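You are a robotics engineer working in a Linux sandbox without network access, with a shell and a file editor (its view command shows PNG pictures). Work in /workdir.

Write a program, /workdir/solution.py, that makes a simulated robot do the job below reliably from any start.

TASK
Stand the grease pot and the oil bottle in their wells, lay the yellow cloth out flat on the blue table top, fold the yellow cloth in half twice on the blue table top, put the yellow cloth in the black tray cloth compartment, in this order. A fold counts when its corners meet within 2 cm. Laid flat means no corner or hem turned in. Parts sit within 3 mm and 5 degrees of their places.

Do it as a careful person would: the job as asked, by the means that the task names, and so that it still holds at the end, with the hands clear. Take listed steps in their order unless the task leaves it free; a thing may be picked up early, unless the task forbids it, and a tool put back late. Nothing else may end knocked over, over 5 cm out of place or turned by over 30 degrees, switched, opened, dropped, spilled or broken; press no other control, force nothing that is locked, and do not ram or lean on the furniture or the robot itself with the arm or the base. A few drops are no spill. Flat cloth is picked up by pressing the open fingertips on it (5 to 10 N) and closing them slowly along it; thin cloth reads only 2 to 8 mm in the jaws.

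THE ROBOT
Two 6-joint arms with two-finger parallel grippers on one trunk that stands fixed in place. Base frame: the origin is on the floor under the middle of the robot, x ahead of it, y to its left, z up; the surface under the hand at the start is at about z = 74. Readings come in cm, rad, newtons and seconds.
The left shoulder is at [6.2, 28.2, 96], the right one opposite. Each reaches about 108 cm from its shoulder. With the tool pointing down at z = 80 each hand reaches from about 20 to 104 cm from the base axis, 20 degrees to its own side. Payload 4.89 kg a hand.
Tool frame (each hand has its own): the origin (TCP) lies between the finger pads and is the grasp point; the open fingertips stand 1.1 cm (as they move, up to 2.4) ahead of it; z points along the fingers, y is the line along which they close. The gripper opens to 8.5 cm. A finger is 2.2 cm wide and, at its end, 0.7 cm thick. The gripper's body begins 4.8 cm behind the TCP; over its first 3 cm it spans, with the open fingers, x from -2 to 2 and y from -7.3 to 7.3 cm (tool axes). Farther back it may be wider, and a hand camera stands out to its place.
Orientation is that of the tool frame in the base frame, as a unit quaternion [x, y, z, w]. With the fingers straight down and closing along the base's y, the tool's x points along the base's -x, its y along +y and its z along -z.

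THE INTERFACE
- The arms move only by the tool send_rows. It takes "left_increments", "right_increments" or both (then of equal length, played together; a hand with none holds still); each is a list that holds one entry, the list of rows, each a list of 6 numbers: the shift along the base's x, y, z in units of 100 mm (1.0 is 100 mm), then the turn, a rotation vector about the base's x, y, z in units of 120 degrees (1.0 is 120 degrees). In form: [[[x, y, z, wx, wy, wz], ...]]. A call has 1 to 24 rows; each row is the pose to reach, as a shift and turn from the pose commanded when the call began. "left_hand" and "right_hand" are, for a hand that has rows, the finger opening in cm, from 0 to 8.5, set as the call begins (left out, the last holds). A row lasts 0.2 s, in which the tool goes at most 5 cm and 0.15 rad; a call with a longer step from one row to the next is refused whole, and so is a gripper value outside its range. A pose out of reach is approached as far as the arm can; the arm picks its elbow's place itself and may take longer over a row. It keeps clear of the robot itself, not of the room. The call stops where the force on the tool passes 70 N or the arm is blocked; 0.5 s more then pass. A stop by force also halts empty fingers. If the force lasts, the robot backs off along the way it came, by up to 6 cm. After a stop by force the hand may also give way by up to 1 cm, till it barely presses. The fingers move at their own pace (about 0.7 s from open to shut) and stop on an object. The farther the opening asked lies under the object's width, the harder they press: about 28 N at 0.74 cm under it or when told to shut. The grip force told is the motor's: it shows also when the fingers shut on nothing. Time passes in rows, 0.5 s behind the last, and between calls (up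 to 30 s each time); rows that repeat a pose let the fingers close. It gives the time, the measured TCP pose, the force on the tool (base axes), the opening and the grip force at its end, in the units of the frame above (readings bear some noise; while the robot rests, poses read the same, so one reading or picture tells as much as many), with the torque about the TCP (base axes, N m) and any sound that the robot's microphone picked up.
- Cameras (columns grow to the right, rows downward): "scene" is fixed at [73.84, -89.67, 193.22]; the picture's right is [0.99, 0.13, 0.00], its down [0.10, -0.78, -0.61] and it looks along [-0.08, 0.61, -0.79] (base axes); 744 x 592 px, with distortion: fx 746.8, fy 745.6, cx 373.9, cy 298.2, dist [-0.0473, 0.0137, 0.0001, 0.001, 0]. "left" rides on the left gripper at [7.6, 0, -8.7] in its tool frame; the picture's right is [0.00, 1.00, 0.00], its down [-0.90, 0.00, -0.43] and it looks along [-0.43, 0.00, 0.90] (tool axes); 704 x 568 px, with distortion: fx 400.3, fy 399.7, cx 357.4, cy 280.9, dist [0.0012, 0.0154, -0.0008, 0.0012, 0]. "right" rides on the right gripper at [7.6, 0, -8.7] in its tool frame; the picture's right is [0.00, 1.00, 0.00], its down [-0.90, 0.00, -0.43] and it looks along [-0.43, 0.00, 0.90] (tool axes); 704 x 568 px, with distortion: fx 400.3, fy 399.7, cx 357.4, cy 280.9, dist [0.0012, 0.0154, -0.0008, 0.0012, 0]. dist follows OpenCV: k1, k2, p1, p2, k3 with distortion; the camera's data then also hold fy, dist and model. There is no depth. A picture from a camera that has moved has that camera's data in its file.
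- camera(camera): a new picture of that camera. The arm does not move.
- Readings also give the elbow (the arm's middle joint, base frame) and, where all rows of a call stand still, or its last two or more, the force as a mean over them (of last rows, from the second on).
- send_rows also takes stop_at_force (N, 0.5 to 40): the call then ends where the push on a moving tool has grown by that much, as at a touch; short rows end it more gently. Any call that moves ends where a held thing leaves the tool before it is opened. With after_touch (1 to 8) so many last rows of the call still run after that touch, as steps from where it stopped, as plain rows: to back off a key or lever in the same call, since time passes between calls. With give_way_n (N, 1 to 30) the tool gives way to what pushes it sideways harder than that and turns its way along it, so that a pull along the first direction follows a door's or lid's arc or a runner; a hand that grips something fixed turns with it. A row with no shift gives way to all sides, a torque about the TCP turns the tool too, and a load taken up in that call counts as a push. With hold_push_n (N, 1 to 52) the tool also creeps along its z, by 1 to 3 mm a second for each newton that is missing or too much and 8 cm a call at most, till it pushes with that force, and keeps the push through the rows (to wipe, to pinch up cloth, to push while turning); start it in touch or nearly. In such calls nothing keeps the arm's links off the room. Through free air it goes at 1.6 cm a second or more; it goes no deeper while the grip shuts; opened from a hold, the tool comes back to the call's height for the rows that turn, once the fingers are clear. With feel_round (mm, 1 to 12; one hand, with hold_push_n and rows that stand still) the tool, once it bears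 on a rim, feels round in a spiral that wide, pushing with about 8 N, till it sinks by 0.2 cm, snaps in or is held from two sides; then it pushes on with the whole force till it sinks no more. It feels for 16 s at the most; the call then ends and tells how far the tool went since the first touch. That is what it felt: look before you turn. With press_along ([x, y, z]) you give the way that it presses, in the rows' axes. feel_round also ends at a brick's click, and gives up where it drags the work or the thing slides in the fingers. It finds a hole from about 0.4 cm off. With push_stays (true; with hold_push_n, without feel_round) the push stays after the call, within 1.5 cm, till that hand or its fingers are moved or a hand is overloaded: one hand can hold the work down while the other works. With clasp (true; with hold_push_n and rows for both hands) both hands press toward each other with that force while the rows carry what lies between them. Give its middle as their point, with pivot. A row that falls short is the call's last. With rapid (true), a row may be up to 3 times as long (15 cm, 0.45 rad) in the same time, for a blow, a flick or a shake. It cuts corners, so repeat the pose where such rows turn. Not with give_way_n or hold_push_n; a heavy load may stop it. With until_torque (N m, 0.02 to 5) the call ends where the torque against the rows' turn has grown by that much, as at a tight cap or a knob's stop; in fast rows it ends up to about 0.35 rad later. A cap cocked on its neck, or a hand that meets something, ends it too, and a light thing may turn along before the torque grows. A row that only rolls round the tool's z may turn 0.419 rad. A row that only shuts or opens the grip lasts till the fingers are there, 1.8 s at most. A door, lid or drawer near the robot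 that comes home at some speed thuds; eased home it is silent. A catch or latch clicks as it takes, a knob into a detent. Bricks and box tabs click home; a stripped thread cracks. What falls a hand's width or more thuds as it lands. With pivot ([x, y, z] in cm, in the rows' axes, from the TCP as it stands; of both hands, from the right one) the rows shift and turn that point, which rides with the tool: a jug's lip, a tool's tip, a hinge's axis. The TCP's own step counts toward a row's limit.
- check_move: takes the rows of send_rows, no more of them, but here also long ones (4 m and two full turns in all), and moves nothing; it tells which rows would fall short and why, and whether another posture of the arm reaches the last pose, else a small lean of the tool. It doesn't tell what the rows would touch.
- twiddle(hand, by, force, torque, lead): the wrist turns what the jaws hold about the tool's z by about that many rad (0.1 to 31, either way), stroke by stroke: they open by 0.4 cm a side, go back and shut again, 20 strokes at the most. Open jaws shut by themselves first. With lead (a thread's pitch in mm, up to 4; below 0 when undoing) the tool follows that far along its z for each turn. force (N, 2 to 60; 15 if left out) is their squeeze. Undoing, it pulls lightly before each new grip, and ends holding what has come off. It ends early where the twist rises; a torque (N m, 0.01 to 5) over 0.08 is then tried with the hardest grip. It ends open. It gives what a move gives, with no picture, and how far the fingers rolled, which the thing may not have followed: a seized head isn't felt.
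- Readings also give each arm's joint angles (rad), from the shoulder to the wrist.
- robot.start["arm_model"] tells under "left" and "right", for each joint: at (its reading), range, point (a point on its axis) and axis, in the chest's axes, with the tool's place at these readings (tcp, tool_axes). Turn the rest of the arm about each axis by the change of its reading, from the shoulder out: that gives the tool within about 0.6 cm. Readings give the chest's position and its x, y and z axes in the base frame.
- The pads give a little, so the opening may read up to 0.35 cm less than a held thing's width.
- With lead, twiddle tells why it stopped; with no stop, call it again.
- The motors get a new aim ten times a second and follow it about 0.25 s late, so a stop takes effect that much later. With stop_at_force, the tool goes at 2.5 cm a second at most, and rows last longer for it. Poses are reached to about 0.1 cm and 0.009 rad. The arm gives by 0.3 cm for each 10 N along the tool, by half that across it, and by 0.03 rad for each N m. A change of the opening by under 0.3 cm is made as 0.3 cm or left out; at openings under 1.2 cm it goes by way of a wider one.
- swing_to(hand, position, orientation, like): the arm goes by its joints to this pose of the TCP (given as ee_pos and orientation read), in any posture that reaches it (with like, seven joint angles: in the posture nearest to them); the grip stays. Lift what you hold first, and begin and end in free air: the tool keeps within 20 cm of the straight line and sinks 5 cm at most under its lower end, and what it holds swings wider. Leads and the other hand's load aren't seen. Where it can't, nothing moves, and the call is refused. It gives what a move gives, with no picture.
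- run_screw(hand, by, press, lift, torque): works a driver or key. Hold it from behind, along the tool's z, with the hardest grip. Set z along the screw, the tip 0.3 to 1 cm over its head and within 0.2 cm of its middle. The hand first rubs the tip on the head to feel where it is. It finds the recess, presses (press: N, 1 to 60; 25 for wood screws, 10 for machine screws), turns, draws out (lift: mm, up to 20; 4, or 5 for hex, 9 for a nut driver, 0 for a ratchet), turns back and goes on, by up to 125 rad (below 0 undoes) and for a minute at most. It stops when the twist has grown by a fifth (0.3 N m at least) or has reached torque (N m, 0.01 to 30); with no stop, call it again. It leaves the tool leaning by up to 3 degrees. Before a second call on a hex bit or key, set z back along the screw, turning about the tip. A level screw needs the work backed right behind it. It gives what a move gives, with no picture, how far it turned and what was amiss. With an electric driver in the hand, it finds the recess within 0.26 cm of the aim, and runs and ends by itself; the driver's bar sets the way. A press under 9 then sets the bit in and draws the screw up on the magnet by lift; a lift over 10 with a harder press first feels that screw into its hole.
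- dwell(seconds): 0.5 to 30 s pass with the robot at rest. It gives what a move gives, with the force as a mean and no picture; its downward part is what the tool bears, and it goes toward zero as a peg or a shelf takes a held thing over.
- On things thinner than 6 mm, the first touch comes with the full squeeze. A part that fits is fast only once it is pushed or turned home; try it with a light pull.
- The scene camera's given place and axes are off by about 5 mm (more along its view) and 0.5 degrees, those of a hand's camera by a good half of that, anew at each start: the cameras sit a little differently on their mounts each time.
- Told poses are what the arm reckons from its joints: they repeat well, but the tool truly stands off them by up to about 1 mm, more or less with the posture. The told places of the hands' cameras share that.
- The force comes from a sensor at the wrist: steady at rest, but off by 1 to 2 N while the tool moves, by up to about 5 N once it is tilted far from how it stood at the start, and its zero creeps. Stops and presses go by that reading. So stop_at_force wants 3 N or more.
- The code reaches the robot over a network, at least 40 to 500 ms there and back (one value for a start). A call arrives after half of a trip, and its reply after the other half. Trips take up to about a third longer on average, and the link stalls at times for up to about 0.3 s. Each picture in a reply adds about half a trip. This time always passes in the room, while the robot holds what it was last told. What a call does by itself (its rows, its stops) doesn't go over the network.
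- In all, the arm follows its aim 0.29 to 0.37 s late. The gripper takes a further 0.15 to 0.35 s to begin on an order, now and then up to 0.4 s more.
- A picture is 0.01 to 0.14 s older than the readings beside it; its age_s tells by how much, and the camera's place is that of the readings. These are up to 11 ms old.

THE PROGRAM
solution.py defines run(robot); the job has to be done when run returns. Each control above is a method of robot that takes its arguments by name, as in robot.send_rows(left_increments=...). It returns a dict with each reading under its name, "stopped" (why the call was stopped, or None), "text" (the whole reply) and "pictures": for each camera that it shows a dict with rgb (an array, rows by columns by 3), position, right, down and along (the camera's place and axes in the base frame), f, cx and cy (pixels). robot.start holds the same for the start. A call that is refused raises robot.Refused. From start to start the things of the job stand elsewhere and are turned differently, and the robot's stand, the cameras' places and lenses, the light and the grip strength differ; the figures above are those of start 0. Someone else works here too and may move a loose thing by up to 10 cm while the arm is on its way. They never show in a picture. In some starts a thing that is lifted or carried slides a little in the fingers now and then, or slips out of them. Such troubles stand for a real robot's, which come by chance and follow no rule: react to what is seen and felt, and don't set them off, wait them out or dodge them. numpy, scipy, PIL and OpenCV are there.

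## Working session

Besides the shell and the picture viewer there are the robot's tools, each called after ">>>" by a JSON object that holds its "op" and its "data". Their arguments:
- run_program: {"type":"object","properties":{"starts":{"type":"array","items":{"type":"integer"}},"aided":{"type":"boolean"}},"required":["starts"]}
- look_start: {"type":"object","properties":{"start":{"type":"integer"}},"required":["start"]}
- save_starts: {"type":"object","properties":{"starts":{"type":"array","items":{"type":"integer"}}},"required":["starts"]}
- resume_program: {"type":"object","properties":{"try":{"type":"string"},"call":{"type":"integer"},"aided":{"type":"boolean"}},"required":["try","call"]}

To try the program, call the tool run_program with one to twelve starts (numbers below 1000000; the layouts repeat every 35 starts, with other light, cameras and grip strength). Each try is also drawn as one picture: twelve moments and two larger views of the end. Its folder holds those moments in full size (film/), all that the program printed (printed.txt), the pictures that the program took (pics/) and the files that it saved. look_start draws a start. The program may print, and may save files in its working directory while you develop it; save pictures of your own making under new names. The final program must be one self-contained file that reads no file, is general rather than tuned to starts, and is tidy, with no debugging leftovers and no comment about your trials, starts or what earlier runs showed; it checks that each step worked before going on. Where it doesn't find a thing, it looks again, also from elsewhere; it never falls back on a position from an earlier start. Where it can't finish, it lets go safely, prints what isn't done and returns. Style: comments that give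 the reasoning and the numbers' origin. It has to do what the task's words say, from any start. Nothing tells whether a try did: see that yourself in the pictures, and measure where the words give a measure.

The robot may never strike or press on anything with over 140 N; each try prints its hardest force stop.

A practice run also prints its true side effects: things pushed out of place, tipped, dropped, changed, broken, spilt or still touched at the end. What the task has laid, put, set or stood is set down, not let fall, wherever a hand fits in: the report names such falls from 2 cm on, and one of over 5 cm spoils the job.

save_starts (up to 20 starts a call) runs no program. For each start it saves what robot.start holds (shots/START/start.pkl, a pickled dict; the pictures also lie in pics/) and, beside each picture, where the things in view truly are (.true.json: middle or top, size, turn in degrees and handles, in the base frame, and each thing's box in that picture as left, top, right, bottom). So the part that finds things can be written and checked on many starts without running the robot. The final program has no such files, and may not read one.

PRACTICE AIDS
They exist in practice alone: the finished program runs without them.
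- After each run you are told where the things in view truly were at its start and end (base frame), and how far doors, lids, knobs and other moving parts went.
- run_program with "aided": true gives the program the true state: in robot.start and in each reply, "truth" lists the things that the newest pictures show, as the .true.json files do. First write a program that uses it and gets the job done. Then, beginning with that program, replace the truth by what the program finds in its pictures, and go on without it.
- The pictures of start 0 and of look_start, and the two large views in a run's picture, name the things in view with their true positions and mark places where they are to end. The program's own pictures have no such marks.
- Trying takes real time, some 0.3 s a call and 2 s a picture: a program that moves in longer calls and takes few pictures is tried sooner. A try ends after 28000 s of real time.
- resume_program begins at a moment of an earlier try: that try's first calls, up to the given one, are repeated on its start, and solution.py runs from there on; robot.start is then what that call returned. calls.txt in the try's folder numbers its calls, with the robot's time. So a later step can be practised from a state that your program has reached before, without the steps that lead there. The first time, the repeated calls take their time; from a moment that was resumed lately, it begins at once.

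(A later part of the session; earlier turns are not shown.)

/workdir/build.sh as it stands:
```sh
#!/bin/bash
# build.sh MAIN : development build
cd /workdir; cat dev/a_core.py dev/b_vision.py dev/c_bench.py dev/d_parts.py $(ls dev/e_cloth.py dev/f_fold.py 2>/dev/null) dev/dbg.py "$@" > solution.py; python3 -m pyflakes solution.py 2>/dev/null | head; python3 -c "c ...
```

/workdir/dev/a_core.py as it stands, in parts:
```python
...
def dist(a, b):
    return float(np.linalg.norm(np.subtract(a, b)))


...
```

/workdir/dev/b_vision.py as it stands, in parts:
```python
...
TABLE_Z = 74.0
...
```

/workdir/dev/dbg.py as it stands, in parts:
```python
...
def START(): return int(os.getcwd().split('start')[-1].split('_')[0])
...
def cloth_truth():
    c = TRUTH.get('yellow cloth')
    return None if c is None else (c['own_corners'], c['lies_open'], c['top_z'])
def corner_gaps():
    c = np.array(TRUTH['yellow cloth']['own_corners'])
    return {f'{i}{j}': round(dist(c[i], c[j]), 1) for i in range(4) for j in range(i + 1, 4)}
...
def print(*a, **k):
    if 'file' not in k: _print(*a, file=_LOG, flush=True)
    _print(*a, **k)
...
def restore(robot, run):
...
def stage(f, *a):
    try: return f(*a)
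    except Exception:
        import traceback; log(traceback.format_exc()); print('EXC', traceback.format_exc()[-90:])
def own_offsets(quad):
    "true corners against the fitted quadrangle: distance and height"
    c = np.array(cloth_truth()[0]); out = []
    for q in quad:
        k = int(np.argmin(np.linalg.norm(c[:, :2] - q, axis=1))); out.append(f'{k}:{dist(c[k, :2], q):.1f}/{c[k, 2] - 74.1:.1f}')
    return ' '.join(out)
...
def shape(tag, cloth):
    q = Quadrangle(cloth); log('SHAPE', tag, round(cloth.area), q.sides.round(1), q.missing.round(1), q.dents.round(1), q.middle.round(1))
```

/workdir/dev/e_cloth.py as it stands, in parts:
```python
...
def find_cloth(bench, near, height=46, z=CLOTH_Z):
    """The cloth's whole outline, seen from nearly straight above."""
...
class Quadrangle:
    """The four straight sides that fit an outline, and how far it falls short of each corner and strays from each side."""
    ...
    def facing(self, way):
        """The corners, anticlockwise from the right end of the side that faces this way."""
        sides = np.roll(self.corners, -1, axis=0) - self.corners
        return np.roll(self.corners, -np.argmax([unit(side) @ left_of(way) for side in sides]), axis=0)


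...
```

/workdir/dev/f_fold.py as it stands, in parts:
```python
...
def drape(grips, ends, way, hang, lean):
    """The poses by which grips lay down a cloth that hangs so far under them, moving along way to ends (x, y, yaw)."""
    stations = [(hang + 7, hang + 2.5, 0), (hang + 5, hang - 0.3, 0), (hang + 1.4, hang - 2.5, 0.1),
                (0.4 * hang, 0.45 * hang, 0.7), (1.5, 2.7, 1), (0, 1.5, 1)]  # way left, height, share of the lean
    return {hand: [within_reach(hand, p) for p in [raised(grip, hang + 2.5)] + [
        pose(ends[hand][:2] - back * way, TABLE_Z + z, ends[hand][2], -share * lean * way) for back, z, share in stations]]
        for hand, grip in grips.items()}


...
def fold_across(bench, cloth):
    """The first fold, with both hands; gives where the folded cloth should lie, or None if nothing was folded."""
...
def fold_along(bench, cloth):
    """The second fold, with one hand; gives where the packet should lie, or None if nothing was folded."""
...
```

```bash
cd /workdir; cat dev/d_parts.py; cat dev/t_all.py; sed -n '/^class Lay/,$p' dev/old_e_cloth_029.txt
```

```text
# ---------------------------------------------------------------------------
# The grease pot and the oil bottle. Both are round, so each is found by the
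# coloured mark on its top (lid, nozzle) and may be gripped from any side.
# ---------------------------------------------------------------------------

class Part(NamedTuple):
    name: str
    width: float
    height: float
    mark: tuple        # hue from, hue to, least saturation, least brightness
    mark_height: float
    mark_width: float
    well: tuple        # in the tray's frame


POT = Part("grease pot", 4.2, 5.4, (95, 165, 0.17, 0.15), 5.0, 4.25, (-14.35, 1.78))
BOTTLE = Part("oil bottle", 3.0, 8.4, (340, 374, 0.45, 0.12), 6.85, 1.5, (-14.35, -4.02))
PARTS = (POT, BOTTLE)
WELL_DEPTH = 1.9
HOLD_HEIGHT = 3.0  # fingertips over a part's foot: they clear the tray's 2.6 cm walls


def part_in(bench, shot, part, near, size):
    """Where the shot shows the part upright, or None."""
    found = []
    for floor in (TABLE_Z, TRAY_FLOOR):
        view = TopView(shot, near, size, floor + part.mark_height, min(500 / size, 25))
        mask = view.hued(*part.mark) & view.within(bench.low, bench.high)
        for mark in view.patches(mask, 0.5 * part.mark_width**2):
            on_tray = bench.tray.clearance(mark.middle) < 0
            if mark.whole and abs(mark.width - part.mark_width) < 0.5 and on_tray == (floor == TRAY_FLOOR):
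                found.append(mark)
    if not found:
        return None
    xy = max(found, key=lambda mark: mark.area).middle
    bench.posts[part.name] = xy, part.width / 2, TRAY_FLOOR + part.height
    return xy


def find_parts(bench):
    """Both parts' places, from one view over the blue top after another."""
    places, middle = {}, (bench.low + bench.high) / 2
    for offset, yaw in (((0, 18), 0), ((-14, 20), 0), ((14, 14), 0.5), ((0, -14), 0), ((-12, 0), -0.8), ((14, -12), 0)):
        shot = bench.look(bench.nearer(middle + offset), middle + offset, 52, yaw)
        for part in PARTS:
            xy = part_in(bench, shot, part, middle + offset, 80)
            if xy is not None:
                places.setdefault(part, xy)
        if len(places) == len(PARTS):
            break
    return places


def foot_of(bench, xy):
    return TRAY_FLOOR if bench.tray.clearance(xy) < 0 else TABLE_Z


def grip_at(xy, floor, yaw, lean):
    """The pose that holds an upright part standing at xy.

    The fingers lean only about the line along which they close, so the pads
    stay upright; their middle, 1.2 cm behind the tips, lies on the part's axis.
    """
    way = towards(yaw)
    return pose(xy + 1.2 * np.sin(lean) * way, floor + HOLD_HEIGHT + 1.1 * abs(np.sin(lean)), yaw, lean * way)


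def carry_way(bench, hand, part, pick, place):
    """The lowest way from pick to over the well that clears everything, or None: a short fall if the part slips."""
    for lift in (4.7, 6.8, 9.9):  # over the tray, the pot, the bottle
        ends = [raised(pick, lift), raised(place, pick[2] + lift - place[2])]
        way = [ends[0], *between(*ends, 12)]
        for k, p in enumerate(way):
            p[4:] = (pick[4:] @ towards(pick[3])) * towards(p[3])  # keeps the part upright
        low_posts = [(xy, radius) for name, (xy, radius, top) in bench.posts.items()
                     if name != part.name and top > TABLE_Z + lift - 0.5]
        if all(Arm(hand, p).fits and bench.room(hand, p, part.width, part.name) > 0.8
               and all(dist(p[:2], xy) > radius + part.width / 2 + 1.2 for xy, radius in low_posts) for p in way):
            return way
    return None


def plan_carry(bench, part, xy):
    """The hand, the yaws at the part and at the well, and the lean, with the most room and the least lean."""
    well, plans = bench.tray.point(part.well), []
    for hand, quarter, lean in itertools.product(HANDS, (-1, 1), np.arange(-0.6, 0.61, 0.1)):
        yaw_in = bench.tray.turn + quarter * np.pi / 2  # jaws across the row of wells
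        place = grip_at(well, TRAY_FLOOR, yaw_in, lean)
        if not Arm(hand, place).fits or bench.room(hand, place, part.width + 0.8, part.name) < 0.4:
            continue
        for yaw in np.arange(-2.4, 2.41, 0.3):
            pick = grip_at(xy, foot_of(bench, xy), yaw, lean)
            if Arm(hand, pick).fits and Arm(hand, pick).stretch < LONGEST - 1.5:
                room = bench.room(hand, pick, part.width + 2.4, part.name)
                cost = 8 * abs(lean) + 0.3 * abs(yaw - yaw_in) + Arm(hand, pick).stretch / 40 - min(room, 2.5)
                if room > 0.2:
                    plans.append((cost, hand, yaw, yaw_in, lean, pick, place))
    for _, hand, yaw, yaw_in, lean, pick, place in sorted(plans, key=lambda plan: plan[0]):
        if carry_way(bench, hand, part, pick, place):
            return hand, yaw, yaw_in, lean
    raise Trouble(f"the {part.name} cannot be reached")


def holds(body, hand, part):
    return body.squeeze(hand) > 5 and abs(body.gap(hand) - part.width) < 0.5


def let_go(body, hand, part):
    body.set_jaws({hand: part.width + 0.9})
    body.move({hand: raised(body.at(hand), part.height - HOLD_HEIGHT + 2)}, speed=1.5)


def pick_up(bench, hand, part, xy, yaw, lean):
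    """Grips the part; gives the pose, or None if the part is not (or no longer) there."""
    body = bench.body
    xy = part_in(bench, bench.look(hand, xy, 24, yaw), part, xy, 24)
    if xy is None:
        return None
    pick = grip_at(xy, foot_of(bench, xy), yaw, lean)
    over = raised(pick, part.height - HOLD_HEIGHT + 1.5)
    if not Arm(hand, pick).fits or bench.room(hand, pick, part.width + 2.4, part.name) < 0:
        return None
    bench.travel({hand: over})
    body.set_jaws({hand: part.width + 2.4})
    still = part_in(bench, bench.shoot(hand), part, xy, 12)
    log('PART', part.name, xy.round(2), still, TRUTH.get(part.name, {}).get('centre'))  # DEV
    if still is None or dist(still, xy) > 0.7:
        return None
    if body.move({hand: pick}, speed=0.5, stop_at_force=5):
        body.set_jaws({hand: part.width - 0.5})  # a firm grip that does not squeeze the bottle out
        if holds(body, hand, part):
            return pick
    body.set_jaws({hand: part.width + 2.4})
    body.move({hand: over}, speed=1.5)
    return None


def lower_into_well(body, hand, place):
    """Lowers the held part till it touches. On the well's rim it tries again in a ring round the aim.

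    A part that has slid down in the fingers touches higher, on the rim and in
    the well alike; then the well shows as the deeper of two levels.
    """
    def touch(offset):
        aim = place + [*offset, 0, 0, 0, 0]
        body.move({hand: raised(aim, body.at(hand)[2] - aim[2])}, speed=1)
        body.move({hand: raised(aim, -0.5)}, speed=0.3, stop_at_force=4)
        log('LOWER', offset.round(2), round(body.at(hand)[2] - place[2], 2))  # DEV
        return body.at(hand)[2] - place[2]

    offsets = [np.zeros(2)] + [radius * towards(k * np.pi / 3) for radius in (0.17, 0.33) for k in (0, 3, 1, 4, 2, 5)]
    levels = []
    for offset in offsets:
        levels.append(touch(offset))
        if levels[-1] < max(WELL_DEPTH - 0.5, max(levels) - 1.2):
            return True
        body.move({hand: raised(body.at(hand), WELL_DEPTH + 0.3)}, speed=1)
        if min(levels) < levels[-1] - 1.2:
            if touch(offsets[np.argmin(levels)]) < levels[-1] - 1.2:
                return True
            body.move({hand: raised(body.at(hand), WELL_DEPTH + 0.3)}, speed=1)
            levels = [levels[-1]] * len(levels)
    return False


def stand_in_well(bench, part):
    body = bench.body
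    for _ in range(6):
        xy = find_parts(bench).get(part)
        if xy is None:
            raise Trouble(f"the {part.name} is not to be seen upright on the blue top")
        hand, yaw, yaw_in, lean = plan_carry(bench, part, xy)
        log('PLAN', part.name, hand, np.round([yaw, yaw_in, lean], 2), xy.round(1))  # DEV
        # Seen by the same hand, turned as at the well, so that the camera's last errors cancel.
        bench.find_tray(hand, yaw_in)
        pick = pick_up(bench, hand, part, xy, yaw, lean)
        if pick is None:
            continue
        place = grip_at(bench.tray.point(part.well), TRAY_FLOOR, yaw_in, lean)
        way = carry_way(bench, hand, part, pick, place)
        if way and body.move({hand: way[0]}, speed=1.5) and body.follow({hand: way[1:]}, speed=3) and holds(body, hand, part):
            body.picture(hand, 'carried')  # DEV
            if not lower_into_well(body, hand, place):
                body.follow({hand: way[::-1]}, speed=3)
                body.move({hand: raised(pick, -0.5)}, speed=0.5, stop_at_force=4)
        elif holds(body, hand, part):
            body.move({hand: raised(body.at(hand), -12)}, speed=0.5, stop_at_force=4)
        let_go(body, hand, part)
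        if in_well(bench, hand, part, yaw_in):
            return
    raise Trouble(f"the {part.name} does not go into its well")


def in_well(bench, hand, part, yaw=0.0):
    shot = bench.find_tray(hand, yaw)
    well = bench.tray.point(part.well)
    xy = part_in(bench, shot, part, well, 16)
    log('INWELL', part.name, None if xy is None else (xy - well).round(2), well.round(2), TRUTH.get(part.name, {}).get('centre'))  # DEV
    return xy is not None and dist(xy, well) < 0.45
def main(robot):
    bench = Bench(Body(robot)); DEV['bench'] = bench; DEV['signs'] = [(1, -1), (-1, 1)][START() % 2]
    bench.calibrate()
    for part in PARTS: stand_in_well(bench, part)
    log('PARTS DONE')
    cloth = lay_flat(bench, (bench.low + bench.high) / 2 + [-5, -3]); log('FLAT DONE')
    c = np.array(cloth_truth()[0]); fr, fl, nl, nr = DEV['order'] = [int(np.argmin(np.linalg.norm(c[:, :2] - q, axis=1))) for q in Quadrangle(cloth).facing(np.array([1.0, 0]))]
    for _ in range(3):
        near = fold_across(bench, cloth)
        if near is not None: break
        cloth = find_cloth(bench, cloth.middle)
    cloth = find_cloth(bench, near, 38, TABLE_Z + 0.3); c = np.array(cloth_truth()[0]); shape('1', cloth)
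    log('FOLD1', (c[nl] - c[fl]).round(1), (c[nr] - c[fr]).round(1))
    near = fold_along(bench, cloth)
    cloth = find_cloth(bench, near, 28, TABLE_Z + 0.5); shape('2', cloth); stack('fold2')
    if max(corner_gaps().values()) > 6: return
    out = take_by_nose(bench, cloth); draw_into_tray(bench, out)
    cloth = find_cloth(bench, bench.tray.origin, 28, TRAY_FLOOR + 0.5); shape('end', cloth); stack('end')
    log('IN TRAY', ((cloth.outline - bench.tray.origin) @ bench.tray.axes.T).min(0).round(1), ((cloth.outline - bench.tray.origin) @ bench.tray.axes.T).max(0).round(1))
def run(robot): stage(main, robot)
class Lay:
    """The way by which two grips hang the cloth up and lay it down, with the hands abreast."""

    HEIGHT = 36  # the hanging cloth is just off the table
    DRAW = 38    # a little more than the cloth's length, so that its far hem is dragged straight

    def __init__(self, bench, cloth, corners, styles):
        """styles gives for each hand the half turns of its wrist, and how far its jaws are askew to the corner."""
        # Nearer in than 44 cm the wrists crowd each other; the knuckles need 9 cm to the wall.
        self.far = min(max(bench.low[0] + 4, 44) + self.DRAW, bench.high[0] - 9)
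        self.near = self.far - self.DRAW
        self.tray_side = bench.tray.point([TRAY_LOW, (TRAY_HIGH[0], TRAY_LOW[1])])[:, 1].min()
        across = unit(corners[0].tip - corners[1].tip)
        inwards = left_of(across) * np.sign(left_of(across) @ (cloth.middle - corners[0].tip))
        self.turn = wrap(np.pi / 2 - heading(across))
        self.grips, self.yaws = {}, {}
        for hand, corner, partner, (half_turns, skew) in zip(HANDS, corners, corners[::-1], styles):
            xy, closing = pinch_at(corner, partner)
            yaw = closing_along(closing, half_turns * np.pi)
            self.grips[hand] = on_table(hand, xy, yaw + skew)
            # In the air the pinched edges are turned to lie along the line between the hands.
            self.yaws[hand] = yaw + wrap(heading(inwards) - heading(closing), np.pi) + self.turn
        self.width = dist(*(p[:2] for p in self.grips.values()))
        self.cost = abs(self.turn) + 4 * sum(abs(skew) for _, skew in styles) + sum(
            0.3 * abs(p[3] - Arm(hand, p).bearing) + 0.5 * abs(self.yaws[hand] + SIDE[hand] * np.pi / 2)
            + 3 * np.linalg.norm(p[4:]) for hand, p in self.grips.items())

    def middle_y(self, width):
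        """The fold that follows needs some room between the cloth and the tray."""
        return self.tray_side - max(22.75, width / 2 + 5)

    def abreast(self, width, stations):
        """Both hands' poses at these (x, height), so far apart."""
        return {hand: [within_reach(hand, pose((x, self.middle_y(width) + SIDE[hand] * width / 2), TABLE_Z + z, self.yaws[hand]))
                       for x, z in stations] for hand in HANDS}

    def up(self):
        start = np.mean([p[:2] for p in self.grips.values()], axis=0)
        end, ways = np.array([self.far - 8, self.middle_y(self.width)]), {hand: [] for hand in HANDS}
        for share in np.linspace(0, 1, 9)[1:]:
            turned = np.clip((share - 0.25) / 0.75, 0, 1)
            across = towards(np.pi / 2 - self.turn * (1 - turned)) * (self.width / 2 - min(1, 4 * share))
            for hand, grip in self.grips.items():
                ways[hand].append(within_reach(hand, pose(
                    start + turned * (end - start) + SIDE[hand] * across, TABLE_Z + self.HEIGHT * min(1, 1.6 * share),
                    grip[3] + turned * (self.yaws[hand] - grip[3]))))
        return ways

    def down(self, width):
        return self.abreast(width, [(self.far, 33), (self.far - 5, 27), ((self.far + self.near) / 2, 15.5),
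                                    (self.near + 6, 4), (self.near, 0.6)])

    def possible(self, bench):
        return (all(bench.room(hand, p, CORNER_GAP) > 0.1 and Arm(hand, p).fits for hand, p in self.grips.items())
                and clearance(*self.grips.values()) > 1 and passable(bench, self.down(29)) and passable(bench, self.up()))


def plan_lay(bench, cloth, tried):
    """The lay by the likeliest pair of neighbouring corners that the hands can take. tried holds pairs of places."""
    pairs = []
    for a, b in itertools.combinations(corners_of(cloth)[:14], 2):
        span = dist(a.tip, b.tip)
        again = sum(all(min(dist(corner.tip, xy) for xy in places) < 3.5 for corner in (a, b)) for places in tried)
        if span > 12:
            doubt = np.log(max(a.doubt, 1.5) * max(b.doubt, 1.5))
            pairs.append((doubt - min(span, 31) / 20 + 2 * (span > CLOTH_SIDE + 1.5) + 1.2 * again, a, b))
    for cost, a, b in sorted(pairs, key=lambda pair: pair[0]):
        styles = list(itertools.product((-1, 0, 1), (-0.5, 0, 0.5)))
        lays = [Lay(bench, cloth, order, both) for order in ((a, b), (b, a)) for both in itertools.product(styles, repeat=2)]
        for lay in sorted(lays, key=lambda lay: lay.cost):
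            if lay.possible(bench):
                log('PAIR', round(cost, 2), [(c.tip.round(1).tolist(), round(c.doubt, 1), nearest_own(c.tip)) for c in (a, b)], round(lay.turn, 1))  # DEV
                return lay
    return None


def spread(bench, lay):
    """Hangs the pinched cloth up, draws it taut and lays it down; gives the places where it was let go."""
    body = bench.body
    body.follow(lay.up(), speed=3)
    if len(holding(body, HANDS)) == 2:
        body.follow(lay.abreast(lay.width, [(lay.far - 8, lay.HEIGHT)]), speed=3)
        body.follow(lay.abreast(42, [(lay.far - 8, lay.HEIGHT)]), speed=0.5, stop_at_force=3.5)
    width = dist(*(body.at(hand)[:2] for hand in HANDS)) - 0.8  # slack, so that the hem is not stretched
    log('TAUT', round(width + 0.8, 1), [body.gap(hand) for hand in HANDS])  # DEV
    hands, down = holding(body, HANDS), lay.down(width)
    if len(hands) == 1:  # the other has lost its hold: this one lays the cloth down alone, clear of the tray
        hand = hands[0]
        bench.travel({other(hand): PARK[other(hand)]})
        down = {hand: lay.down(0)[hand]}
    if hands:
        body.move({hand: way[0] for hand, way in down.items()}, speed=2)
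        body.follow({hand: way[1:] for hand, way in down.items()}, speed=2.5)
        # The pinched edges stay standing unless the inner fingers smooth them outwards.
        body.set_jaws(dict.fromkeys(down, 2))
        body.follow({hand: [raised(way[-1], -0.27) - [back, 0, 0, 0, 0, 0] for back in (0, 4.5)]
                     for hand, way in down.items()}, speed=0.6)
    return [way[-1][:2] for way in down.values()]


def lay_flat(bench, near):
    """Lays the cloth out; gives its outline."""
    body, tried, unmoved = bench.body, [], None
    for round_ in range(12):
        cloth = find_cloth(bench, near)
        log('CLOTH', round(cloth.area), cloth_truth(), [(round(c.doubt, 1), nearest_own(c.tip)) for c in corners_of(cloth) if c.doubt != 12])  # DEV
        near = cloth.middle
        if unevenness(cloth) <= 1 + 0.15 * max(round_ - 3, 0):
            return cloth
        lay = plan_lay(bench, cloth, tried)
        if lay is None:
            raise Trouble("no two corners of the cloth can be reached")
        if not hover(bench, cloth, lay.grips, CORNER_GAP) and (unmoved is None or dist(unmoved, near) > 1):
            unmoved = near
            continue
        press_on(body, lay.grips, CORNER_GAP, 6)
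        if shut_on_cloth(body, HANDS):
            tried = [spread(bench, lay)]
            near = np.mean(tried[0], axis=0) + [14, 0]
        else:
            tried.append([p[:2] for p in lay.grips.values()])
    raise Trouble("the cloth does not come to lie flat")
```

>>> {"op": "resume_program", "data": {"try": "039_start807", "call": 70, "aided": true}}

```text
start 807: the program ran to its end; ended at 184 s after 41 calls; force stops 0; side effects: none; picture: runs/041_start807/film.png
truly, at the start (base frame, cm): grease pot middle [66.8, 8.3, 76.7], turned 87.0 degrees; oil bottle middle [67.5, 16.1, 78.2], turned 106.0 degrees; yellow cloth middle [50.1, -7.8, 75.9], its own corners [[59.5, -8.3, 74.1], [49.8, -6.9, 74.1], [48.3, 2.7, 75.3], [47.6, -21.0, 74.1]], 27% lying open; blue table top top [54.8, -1.3, 74.0], turned 90.0 degrees; black tray cloth compartment top [42.0, 22.2, 74.4], turned 90.0 degrees; thumb nut middle [64.0, -48.5, 76.3], turned -90.0 degrees; copper choke middle [56.5, -48.5, 75.8], turned -90.0 degrees; black tray middle [38.8, 22.2, 75.5], turned -90.0 degrees; thumb nut middle [64.0, -54.5, 76.3], turned -90.0 degrees; copper choke middle [49.5, -48.5, 75.8], turned -90.0 degrees; motor brush middle [56.5, -54.7, 75.7], turned -90.0 degrees
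truly, at the end (base frame, cm): grease pot middle [66.8, 8.3, 76.7], turned 87.0 degrees; oil bottle middle [67.5, 16.1, 78.2], turned 106.0 degrees; yellow cloth middle [59.3, -11.7, 74.2], its own corners [[74.0, -27.7, 74.7], [74.5, 3.8, 74.5], [44.4, 4.5, 74.1], [43.6, -26.9, 74.1]], 97% lying open; blue table top top [54.8, -1.3, 74.0], turned 90.0 degrees; black tray cloth compartment top [42.0, 22.2, 74.4], turned 90.0 degrees; red tape gun middle [40.2, 54.4, 76.9], turned 10.0 degrees
before 991 [0.1 0.2 0.5 0.5] [0.2 0.2 0.3 0.1] 3:0.1/0.0 0:1.1/1.6 1:1.2/1.4 2:0.6/0.1
[[73.8, -27.7, 74.1], [74.2, 3.8, 74.1]]
pressed 993 [0.1 0.  0.  0.5] [0.2 0.2 0.4 0.1] 3:0.1/0.0 0:0.4/1.2 1:0.6/1.2 2:0.6/0.1
tent2.4 986 [0.1 0.1 0.1 0.5] [0.2 0.1 0.4 0.1] 3:0.1/0.0 0:0.3/0.6 1:0.4/0.8 2:0.6/0.0
tent1.5 974 [0.1 0.4 0.4 0.5] [0.2 0.3 0.3 0.2] 3:0.1/0.0 0:0.5/0.6 1:0.4/0.4 2:0.6/0.0
```

```bash
cd /workdir; cat tmp/pp2.py; python3 tmp/pp2.py 6 330 a,pressed,b,tent,c 041_start807; ls runs/041_start807
```

```text
exec(open('/workdir/tools/off.py').read())
ims=[];lab=[]
for a in sys.argv[4:]:
    r,_,sl=a.partition(':'); fs=sorted(f for p in sys.argv[3].split(',') for f in glob.glob(f'/workdir/runs/{r}/p*{p}*.pkl'))
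    for f in eval(f'fs[{sl or ":"}]'):
        d=load(f); im=np.asarray(d['pic']['rgb'])[:,:,::-1]; h='left' if '_left_' in os.path.basename(f) else 'right'
        ims.append(im[int(os.environ.get('TOP',60)):500,100:610].copy()); lab.append(r.split('start')[-1]+' '+os.path.basename(f)[:-4][:22]+' %.2f'%d['reply'][h+'_finger_gap'])
show(ims,int(sys.argv[1]),w=int(sys.argv[2]),labels=lab)
calls.txt
film
film.png
log.txt
p002_right_find_cloth-see.pkl
p004_left_a.pkl
p005_right_a.pkl
p009_left_pressed.pkl
p011_left_b.pkl
p012_right_b.pkl
p014_right_find_cloth-see.pkl
p020_left_tent.pkl
p021_right_tent.pkl
p024_left_c.pkl
p025_right_c.pkl
p027_right_find_cloth-see.pkl
p033_left_tent.pkl
p034_right_tent.pkl
p037_left_c.pkl
p038_right_c.pkl
p040_right_find_cloth-see.pkl
pics
printed.txt
solution.py
```

View /workdir/tmp/m.jpg

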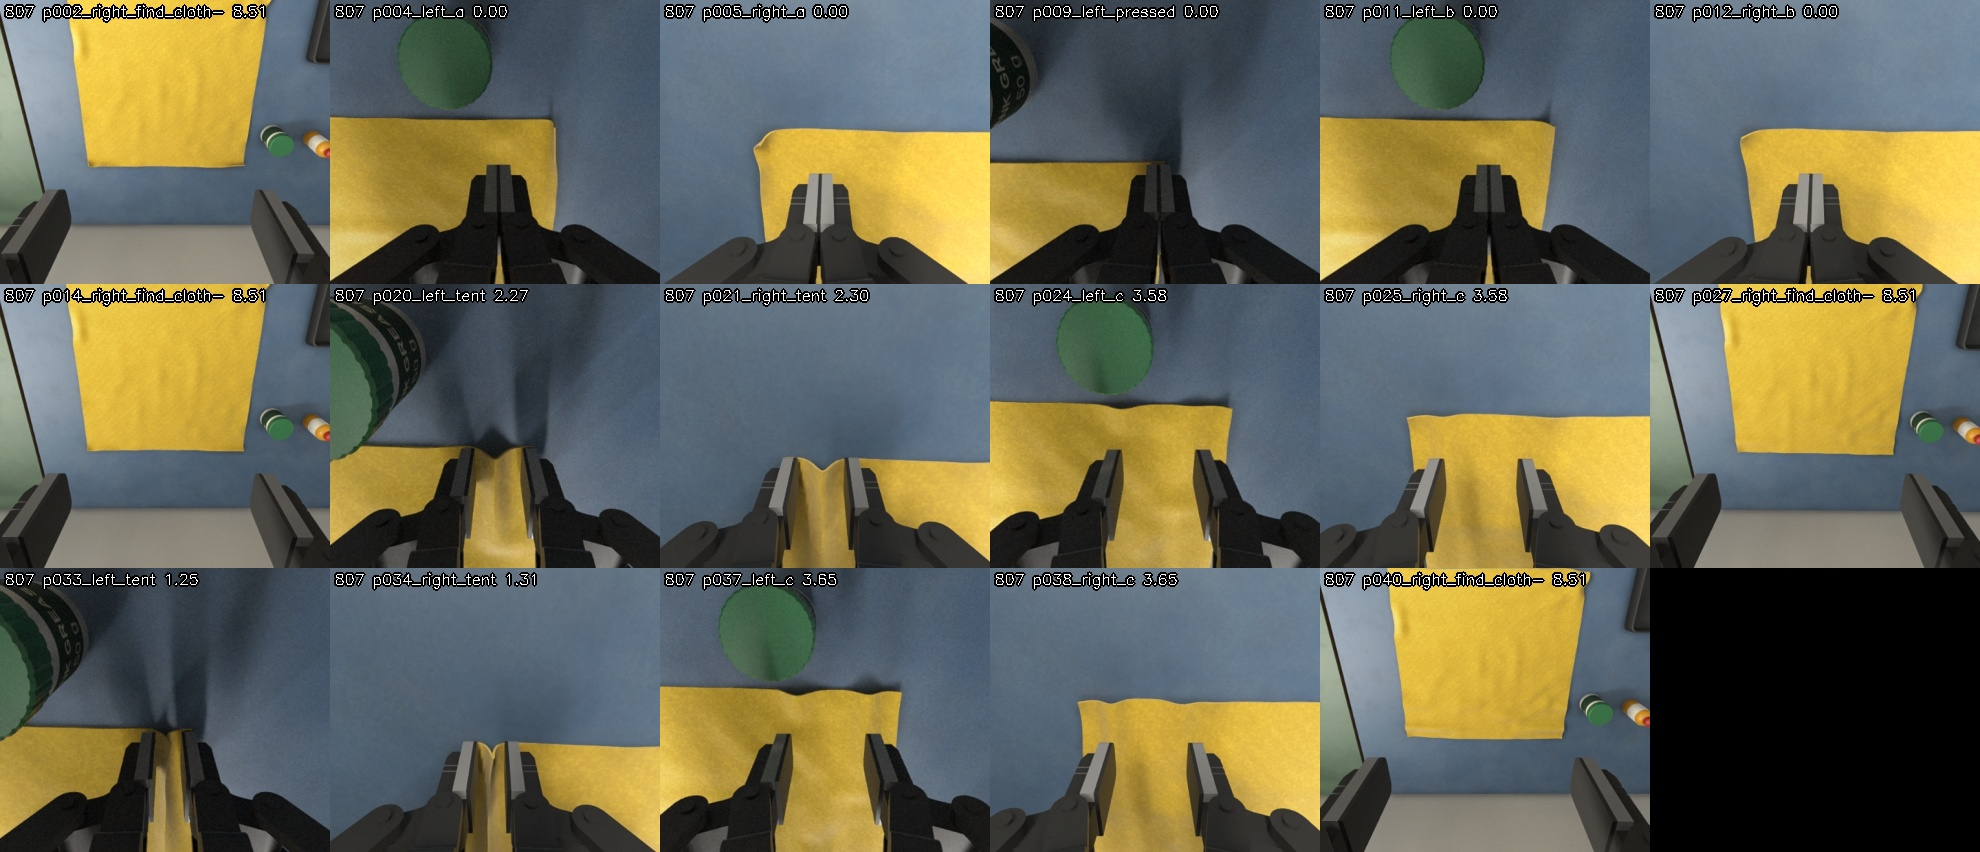

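```bash
cd /workdir; python3 - <<'E'
import re
s=open('dev/f_fold.py').read()
s=s.replace("""    stations = [(hang + 7, hang + 2.5, 0), (hang + 5, hang - 0.3, 0), (hang + 1.4, hang - 2.5, 0.1),
                (0.4 * hang, 0.45 * hang, 0.7), (1.5, 2.7, 1), (0, 1.5, 1)]  # way left, height, share of the lean""",
"""    R = DEV.get('ramp', 0)
    stations = [(hang + 7 + R, hang + 2.5, 0), (hang + 5 + R, hang - 0.3 + R / 5, 0), (hang + 1.4, hang - 2.5, 0.1),
                (0.4 * hang, 0.45 * hang, 0.7), (1.5, 2.7, 1), (0, 1.5, 1)]  # way left, height, share of the lean""")
open('dev/f_fold.py','w').write(s)
E
cat > dev/r7.py <<'E'
def counter():
    k = int(open('/workdir/tmp/counter').read()); open('/workdir/tmp/counter', 'w').write(str(k + 1)); return k
def pstack(tag):
    c = np.array(cloth_truth()[0]); m = c.mean(0); xy = max(dist(p[:2], q[:2]) for p in c for q in c)
    print(tag, '3d', max(corner_gaps().values()), 'xy', round(xy, 1), [(k, (c[k] - [m[0], m[1], 74.1]).round(1).tolist()) for k in DEV['order']])
def main(robot):
    bench = restore(robot, f'030_start{START()}'); k = counter()
    DEV['signs'], DEV['ramp'] = [((-1,), 5), ((1,), 5), ((-1,), 0)][k]; print(DEV['signs'], DEV['ramp'])
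    bench.posts['grease pot'] = (np.array([66.8, 8.3]), 2.1, 79.4); bench.posts['oil bottle'] = (np.array([67.5, 16.1]), 1.5, 82.4)
    cloth = find_cloth(bench, np.array([59, -12.]))
    c = np.array(cloth_truth()[0]); fr, fl, nl, nr = DEV['order'] = [int(np.argmin(np.linalg.norm(c[:, :2] - q, axis=1))) for q in Quadrangle(cloth).facing(np.array([1.0, 0]))]
    print(own_offsets(Quadrangle(cloth).corners))
    near = fold_across(bench, cloth)
    cloth = find_cloth(bench, near, 38, TABLE_Z + 0.3); c = np.array(cloth_truth()[0]); shape('1', cloth)
    print('FOLD1 near-far', (c[nl] - c[fl]).round(1), (c[nr] - c[fr]).round(1))
    near = fold_along(bench, cloth)
    cloth = find_cloth(bench, near, 28, TABLE_Z + 0.5); shape('2', cloth); pstack('fold2')
def run(robot): stage(main, robot)
E
echo 0 > tmp/counter; ./build.sh dev/r7.py; sed -n 92,100p runs/041_start807/calls.txt | cut -c1-150
```

```text
92 156.3 s camera
93 158.2 s send_rows
94 159.7 s send_rows
95 159.8 s camera
96 160.1 s camera
97 164.1 s send_rows
98 164.3 s camera
99 168.7 s send_rows
100 171.2 s send_rows
```

>>> {"op": "resume_program", "data": {"try": "041_start807", "call": 98, "aided": true}}

```text
start 807: the program ran to its end; ended at 267 s after 51 calls; force stops 0; side effects: none; picture: runs/042_start807/film.png
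truly, at the start (base frame, cm): grease pot middle [66.8, 8.3, 76.7], turned 87.0 degrees; oil bottle middle [67.5, 16.1, 78.2], turned 106.0 degrees; yellow cloth middle [50.1, -7.8, 75.9], its own corners [[59.5, -8.3, 74.1], [49.8, -6.9, 74.1], [48.3, 2.7, 75.3], [47.6, -21.0, 74.1]], 27% lying open; blue table top top [54.8, -1.3, 74.0], turned 90.0 degrees; black tray cloth compartment top [42.0, 22.2, 74.4], turned 90.0 degrees; thumb nut middle [64.0, -48.5, 76.3], turned -90.0 degrees; copper choke middle [56.5, -48.5, 75.8], turned -90.0 degrees; black tray middle [38.8, 22.2, 75.5], turned -90.0 degrees; thumb nut middle [64.0, -54.5, 76.3], turned -90.0 degrees; copper choke middle [49.5, -48.5, 75.8], turned -90.0 degrees; motor brush middle [56.5, -54.7, 75.7], turned -90.0 degrees
truly, at the end (base frame, cm): grease pot middle [66.8, 8.3, 76.7], turned 87.0 degrees; oil bottle middle [67.5, 16.1, 78.2], turned 106.0 degrees; yellow cloth middle [41.7, -11.3, 74.8], its own corners [[49.0, -18.8, 75.6], [49.0, -17.8, 74.1], [47.8, -19.5, 74.5], [47.7, -19.8, 75.0]], 25% lying open; blue table top top [54.8, -1.3, 74.0], turned 90.0 degrees; red tape gun middle [40.2, 54.4, 76.9], turned 10.0 degrees; black tray middle [38.8, 22.2, 75.5], turned -90.0 degrees
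(-1,) 5
3:0.1/0.0 0:0.3/0.6 1:0.4/0.8 2:0.6/0.0
FOLD1 near-far [-1.5  1.1 -0.9] [ 0.3  1.2 -0.9]
fold2 3d 2.5 xy 2.4 [(0, [0.6, 0.2, 1.5]), (1, [0.6, 1.2, 0.0]), (2, [-0.6, -0.5, 0.4]), (3, [-0.7, -0.8, 0.9])]
```

```bash
cd /workdir; grep -H -E "^(FOLD1|STACK|PINCH|SHAPE)" runs/042_start807/log.txt | cut -c1-220; for r in runs/029_*; do echo $r; grep -E "^(QUAD)" $r/log.txt | tail -1 | cut -c1-200;  grep -E "^(FOLD1 \[|STACK fold2)" $r/log.txt | cut -c1-200; done; for f in dev/e1[0-9].py; do echo "== $f"; head -c 420 $f; echo; done | cut -c1-200
```

```text
runs/042_start807/log.txt:FOLD1 plan (15, 0, -1, 0.7) [[0.7, -0.0], [0.7, -0.0]] [[0.0, 0.0], [0.0, 0.0]]
runs/042_start807/log.txt:PINCH [(0.29, 3.9), (0.19, 29.1)]
runs/042_start807/log.txt:SHAPE 1 510 [31.5 16.  33.1 15.7] [0.  0.2 0.2 0.8] [0.3 0.1 0.1 0.8] [ 57.  -11.3]
runs/042_start807/log.txt:FOLD1 near-far [-1.5  1.1 -0.9] [ 0.3  1.2 -0.9]
runs/042_start807/log.txt:PINCH [(0.48, 8.4)]
runs/042_start807/log.txt:SHAPE 2 249 [15.8 16.5 15.8 15. ] [0.3 0.7 0.2 0.1] [0.5 0.4 0.1 0.2] [ 41.7 -11.5]
runs/029_start140
QUAD 947 [30.3 30.6 31.  31.1] [0.  0.1 0.8 0. ] [0.3 0.5 0.1 0.4] shear -0.0 1:0.6/0.9 0:0.4/0.0 3:1.8/0.0 2:0.3/1.3
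FOLD1 [-0.8  1.3  1.6] [0.2 0.4 1.6]
STACK fold2 3d 5.6 xy 5.0 [(0, [0.4, -1.2, 1.4]), (3, [0.8, -0.8, 0.0]), (2, [-2.4, 2.6, 0.0]), (1, [1.3, -0.7, 2.6])]
runs/029_start141
QUAD 950 [30.4 31.3 31.6 30. ] [0.  0.3 0.2 0.8] [0.2 0.2 0.4 0.2] shear 0.0 2:0.5/1.0 3:0.5/0.1 0:0.5/0.6 1:0.8/0.0
FOLD1 [-3.1 -0.5  0.6] [-0.1 -0.7  0. ]
STACK fold2 3d 3.3 xy 3.3 [(0, [0.1, -0.6, 0.0]), (1, [1.7, -0.3, 0.0]), (2, [-1.4, 0.8, 0.0]), (3, [-0.2, 0.1, 0.4])]
runs/029_start144
QUAD 955 [30.4 30.9 31.  31.2] [0.  0.4 0.1 0. ] [0.2 0.2 0.2 0.6] shear -0.8 3:0.3/1.1 0:0.2/0.0 1:0.5/1.0 2:0.5/0.9
FOLD1 [0.2 0.8 1.2] [-0.7  0.6  1.2]
STACK fold2 3d 2.7 xy 2.4 [(0, [-0.5, -0.8, 1.0]), (1, [1.0, -0.5, 0.0]), (2, [0.6, 0.8, 0.0]), (3, [-1.2, 0.5, 1.2])]
runs/029_start145
QUAD 965 [30.7 31.5 30.9 31.1] [0.  0.4 0.3 0.1] [0.3 0.1 0.2 0.4] shear 0.6 0:0.4/1.0 3:0.9/1.3 2:0.1/0.2 1:0.6/0.0
FOLD1 [-0.4 -0.4 -0.1] [ 0.3 -1.4 -1.6]
STACK fold2 3d 5.7 xy 5.2 [(3, [-1.6, 0.2, 3.0]), (2, [0.7, 2.2, 2.3]), (1, [0.5, 0.5, 0.6]), (0, [0.6, -3.0, 0.0])]
runs/029_start146
QUAD 986 [31.3 31.9 31.2 31.2] [0.  0.3 0.2 0. ] [0.1 0.3 0.1 0.3] shear 0.2 1:0.2/1.2 0:0.2/0.0 3:1.2/1.6 2:0.4/1.4
FOLD1 [ 1.  -0.1  2.1] [0.6 0.1 1.2]
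STACK fold2 3d 4.0 xy 3.8 [(0, [-1.0, 0.4, 2.2]), (3, [0.5, -2.6, 0.7]), (2, [0.2, 1.2, 0.0]), (1, [0.4, 0.8, 2.8])]
runs/029_start147
QUAD 959 [29.9 30.8 32.  31.2] [0.  0.4 1.6 0.6] [0.7 0.1 0.2 0.3] shear -0.8 1:0.5/0.0 2:1.0/0.3 3:3.2/1.3 0:0.6/0.0
runs/029_start152
QUAD 949 [30.5 31.5 30.  31.2] [0.  1.8 0.  0. ] [0.2 0.4 0.2 0.8] shear 0.5 2:0.9/0.2 3:2.3/0.0 0:0.5/1.3 1:1.2/0.0
runs/029_start153
QUAD 907 [28.8 30.2 31.5 30. ] [0.  0.4 0.2 0.6] [0.2 0.3 0.3 1.8] shear -1.2 3:1.2/1.7 2:1.1/0.5 1:0.3/0.0 0:0.8/1.0
runs/029_start164
QUAD 985 [31.5 31.3 31.8 31. ] [0.3 0.  0.3 0.5] [0.3 0.1 0.3 0.2] shear -0.5 3:0.6/1.3 0:0.2/1.1 1:0.7/0.9 2:1.3/1.4
FOLD1 [ 0.2 -1.3 -1.9] [-2.5 -0.7 -0.9]
STACK fold2 3d 2.7 xy 2.7 [(1, [0.6, 1.3, 1.2]), (2, [1.1, -0.9, 0.0]), (3, [-0.5, -0.4, 1.2]), (0, [-1.4, 0.1, 0.5])]
runs/029_start165
QUAD 944 [30.8 31.6 32.2 28.6] [0.  0.2 0.  2.7] [1.7 0.1 0.3 1.1] shear -0.9 0:2.4/0.0 1:0.4/0.3 2:0.1/0.5 3:5.6/0.0
runs/029_start169
QUAD 987 [31.4 31.7 31.2 31.3] [0.2 0.1 0.1 0. ] [0.2 0.2 0.1 0.2] shear 0.3 0:0.2/0.0 3:0.9/1.5 2:0.1/0.0 1:0.3/0.0
FOLD1 [-0.4 -0.6  0.2] [-1.3 -1.2  0. ]
STACK fold2 3d 3.3 xy 3.3 [(3, [0.0, 1.4, 0.4]), (2, [0.7, -1.9, 0.0]), (1, [0.5, 0.1, 0.0]), (0, [-1.4, 0.4, 0.2])]
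runs/029_start173
QUAD 987 [31.2 31.6 31.5 31.3] [0.2 0.  0.6 0.5] [0.4 0.1 0.2 0.1] shear -0.2 3:0.4/0.0 0:0.4/0.2 1:1.2/1.3 2:0.5/0.0
FOLD1 [-0.8  0.2  0.1] [ 0.3 -4.8 -1.9]
STACK fold2 3d 3.7 xy 2.3 [(1, [-0.2, 0.7, 3.3]), (2, [0.5, 0.8, 0.1]), (3, [-1.2, -0.8, 0.0]), (0, [0.8, -0.7, 0.8])]
== dev/e10.py
def main(robot):
    b = Body(robot); _remember(robot.start); v = (START() // 35) % 12
    W = first_lay(b, r=1.2, lean=0, height=0.6, press=True); log('LAID', sides())
    if TRUTH['yellow cloth']['lies_open'] < 0.9: return
    gap, side = 3.5, 4.5
    N, F = frame(); c = own()[:, :2]
    M = [(c[a] + c[f]) / 2 for a, f in zip(N, F)]; e = unit(M[0] - M[1]); n = -left_of(e)
    G = {h: pose(m - SIDE[h] * side * e, Z,
== dev/e11.py
def main(robot):
    b = Body(robot); _remember(robot.start); v = (START() // 35) % 12
    W = first_lay(b, r=1.2, lean=0, height=0.6, press=True); log('LAID', sides())
    if TRUTH['yellow cloth']['lies_open'] < 0.9: return
    gap, side = 3.5, 4.5
    N, F = frame(); c = own()[:, :2]; ORDER[:] = (N[0], F[0], F[1], N[1])
    M = [(c[a] + c[f]) / 2 for a, f in zip(N, F)]; e = unit(M[0] - M[1]); n = -left_of(e)
    sk
== dev/e12.py
def main(robot):
    b = Body(robot); _remember(robot.start); v = (START() // 35) % 12
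    W = first_lay(b, r=1.2, lean=0, height=0.6, press=True); log('LAID', sides())
    if TRUTH['yellow cloth']['lies_open'] < 0.9: return
    gap, side = 3.5, 4.5
    N, F = frame(); c = own()[:, :2]; ORDER[:] = (N[0], F[0], F[1], N[1])
    M = [(c[a] + c[f]) / 2 for a, f in zip(N, F)]; e = unit(M[0] - M[1]); n = -left_of(e)
    G 
== dev/e13.py
def main(robot):
    b = Body(robot); _remember(robot.start); v = (START() // 35) % 12
    W = first_lay(b, r=1.2, lean=0, height=0.6, press=True); log('LAID', sides())
    if TRUTH['yellow cloth']['lies_open'] < 0.9: return
    gap, side = 3.5, 4.5
    N, F = frame(); c = own()[:, :2]
    M = [(c[a] + c[f]) / 2 for a, f in zip(N, F)]; e = unit(M[0] - M[1]); n = left_of(e)
    G = {h: pose(m - SIDE[h] * side * e, Z, 
== dev/e14.py
def main(robot):
    b = Body(robot); _remember(robot.start); v = (START() // 35) % 12; h = 'left'
    W = first_lay(b, r=1.2, lean=0, height=0.6, press=True); log('LAID', sides())
    if TRUTH['yellow cloth']['lies_open'] < 0.9: return
    A, B = fold1(b, W)
    d, f = fold2(b, A, B, off=[7.5, 5.5][v % 2])
    if max(corner_gaps().values()) > 5: return
    u = -unit(d + f); share = [1, 0, 0.5][v // 2 % 3]; depth = [
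== dev/e15.py
def main(robot):
    b = Body(robot); _remember(robot.start); v = (START() // 35) % 12; h = 'left'
    W = first_lay(b, r=1.2, lean=0, height=0.6, press=True); log('LAID', sides())
    if TRUTH['yellow cloth']['lies_open'] < 0.9: return
    A, B = fold1(b, W)
    d, f = fold2(b, A, B, off=[7.5, 6.5][v % 2], push=[7, 10, 4.5][v // 2 % 3], shift=-0.55)
    if max(corner_gaps().values()) > 5: return
    o = outline(b.pi
== dev/e16.py
def fold1(b, W, k=1.0):
    gap, side = 3.5, 4.5
    N, F = frame(); c = own()[:, :2]; ORDER[:] = (N[0], F[0], F[1], N[1])
    M = [(c[a] + c[f]) / 2 for a, f in zip(N, F)]; e0 = unit(M[0] - M[1])
    n1 = unit(sum(c[f] - c[a] for a, f in zip(N, F))); e = unit(e0 + k * (left_of(n1) - e0)); n = -left_of(e)
    mid = c.mean(0); half = dist(*M) / 2 - side
    log('SKEW', k, round(float(n1 @ e0), 3))
    G = {h: pose(mid
== dev/e17.py
def main(robot):
    b = Body(robot); _remember(robot.start); v = (START() // 35) % 12; h = 'left'
    W = first_lay(b, r=1.2, lean=0, height=0.6, press=True); log('LAID', sides())
    if TRUTH['yellow cloth']['lies_open'] < 0.9: return
    A, B = fold1(b, W, 53)
    if v < 10: d, f = fold2two(b, A, B, *[(4, 0), (5.5, 0), (8, 0), (6, 3), (8, 4)][v // 2])
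    else: d, f = fold2(b, A, B, off=7.5, push=7, shift=-0.45)
 
== dev/e18.py
def main(robot):
    b = Body(robot); _remember(robot.start)
    b.move({h: raised(b.at(h), 8) for h in HANDS})
    b.move({'left': viewpoint('left', (58, 18), 62), 'right': viewpoint('right', (58, -30), 62)})
    for h in HANDS: b.picture(h, 'survey')
    tray = np.array(TRUTH['black tray']['centre'][:2]); tab = table()
    for h in HANDS:
        o = [k for k in HANDS if k != h][0]
        b.move({o: PARK[o] + [0, 
== dev/e19.py
def own(): return np.array(TRUTH['yellow cloth']['own_corners'])
def see(bench, near, tag):
    cloth = find_cloth(bench, near, 46); q, missing, dents = quadrangle(cloth)
    log('SEE', tag, round(cloth.area), missing.round(1), dents.round(1), own_offsets(q))
    return cloth, q
def relay(bench, q, far, kind, depth, gap, flip, release):
    body = bench.body; m = q.mean(0); o = np.argsort(q[:, 0]); idx = sorted(o[2:]
```

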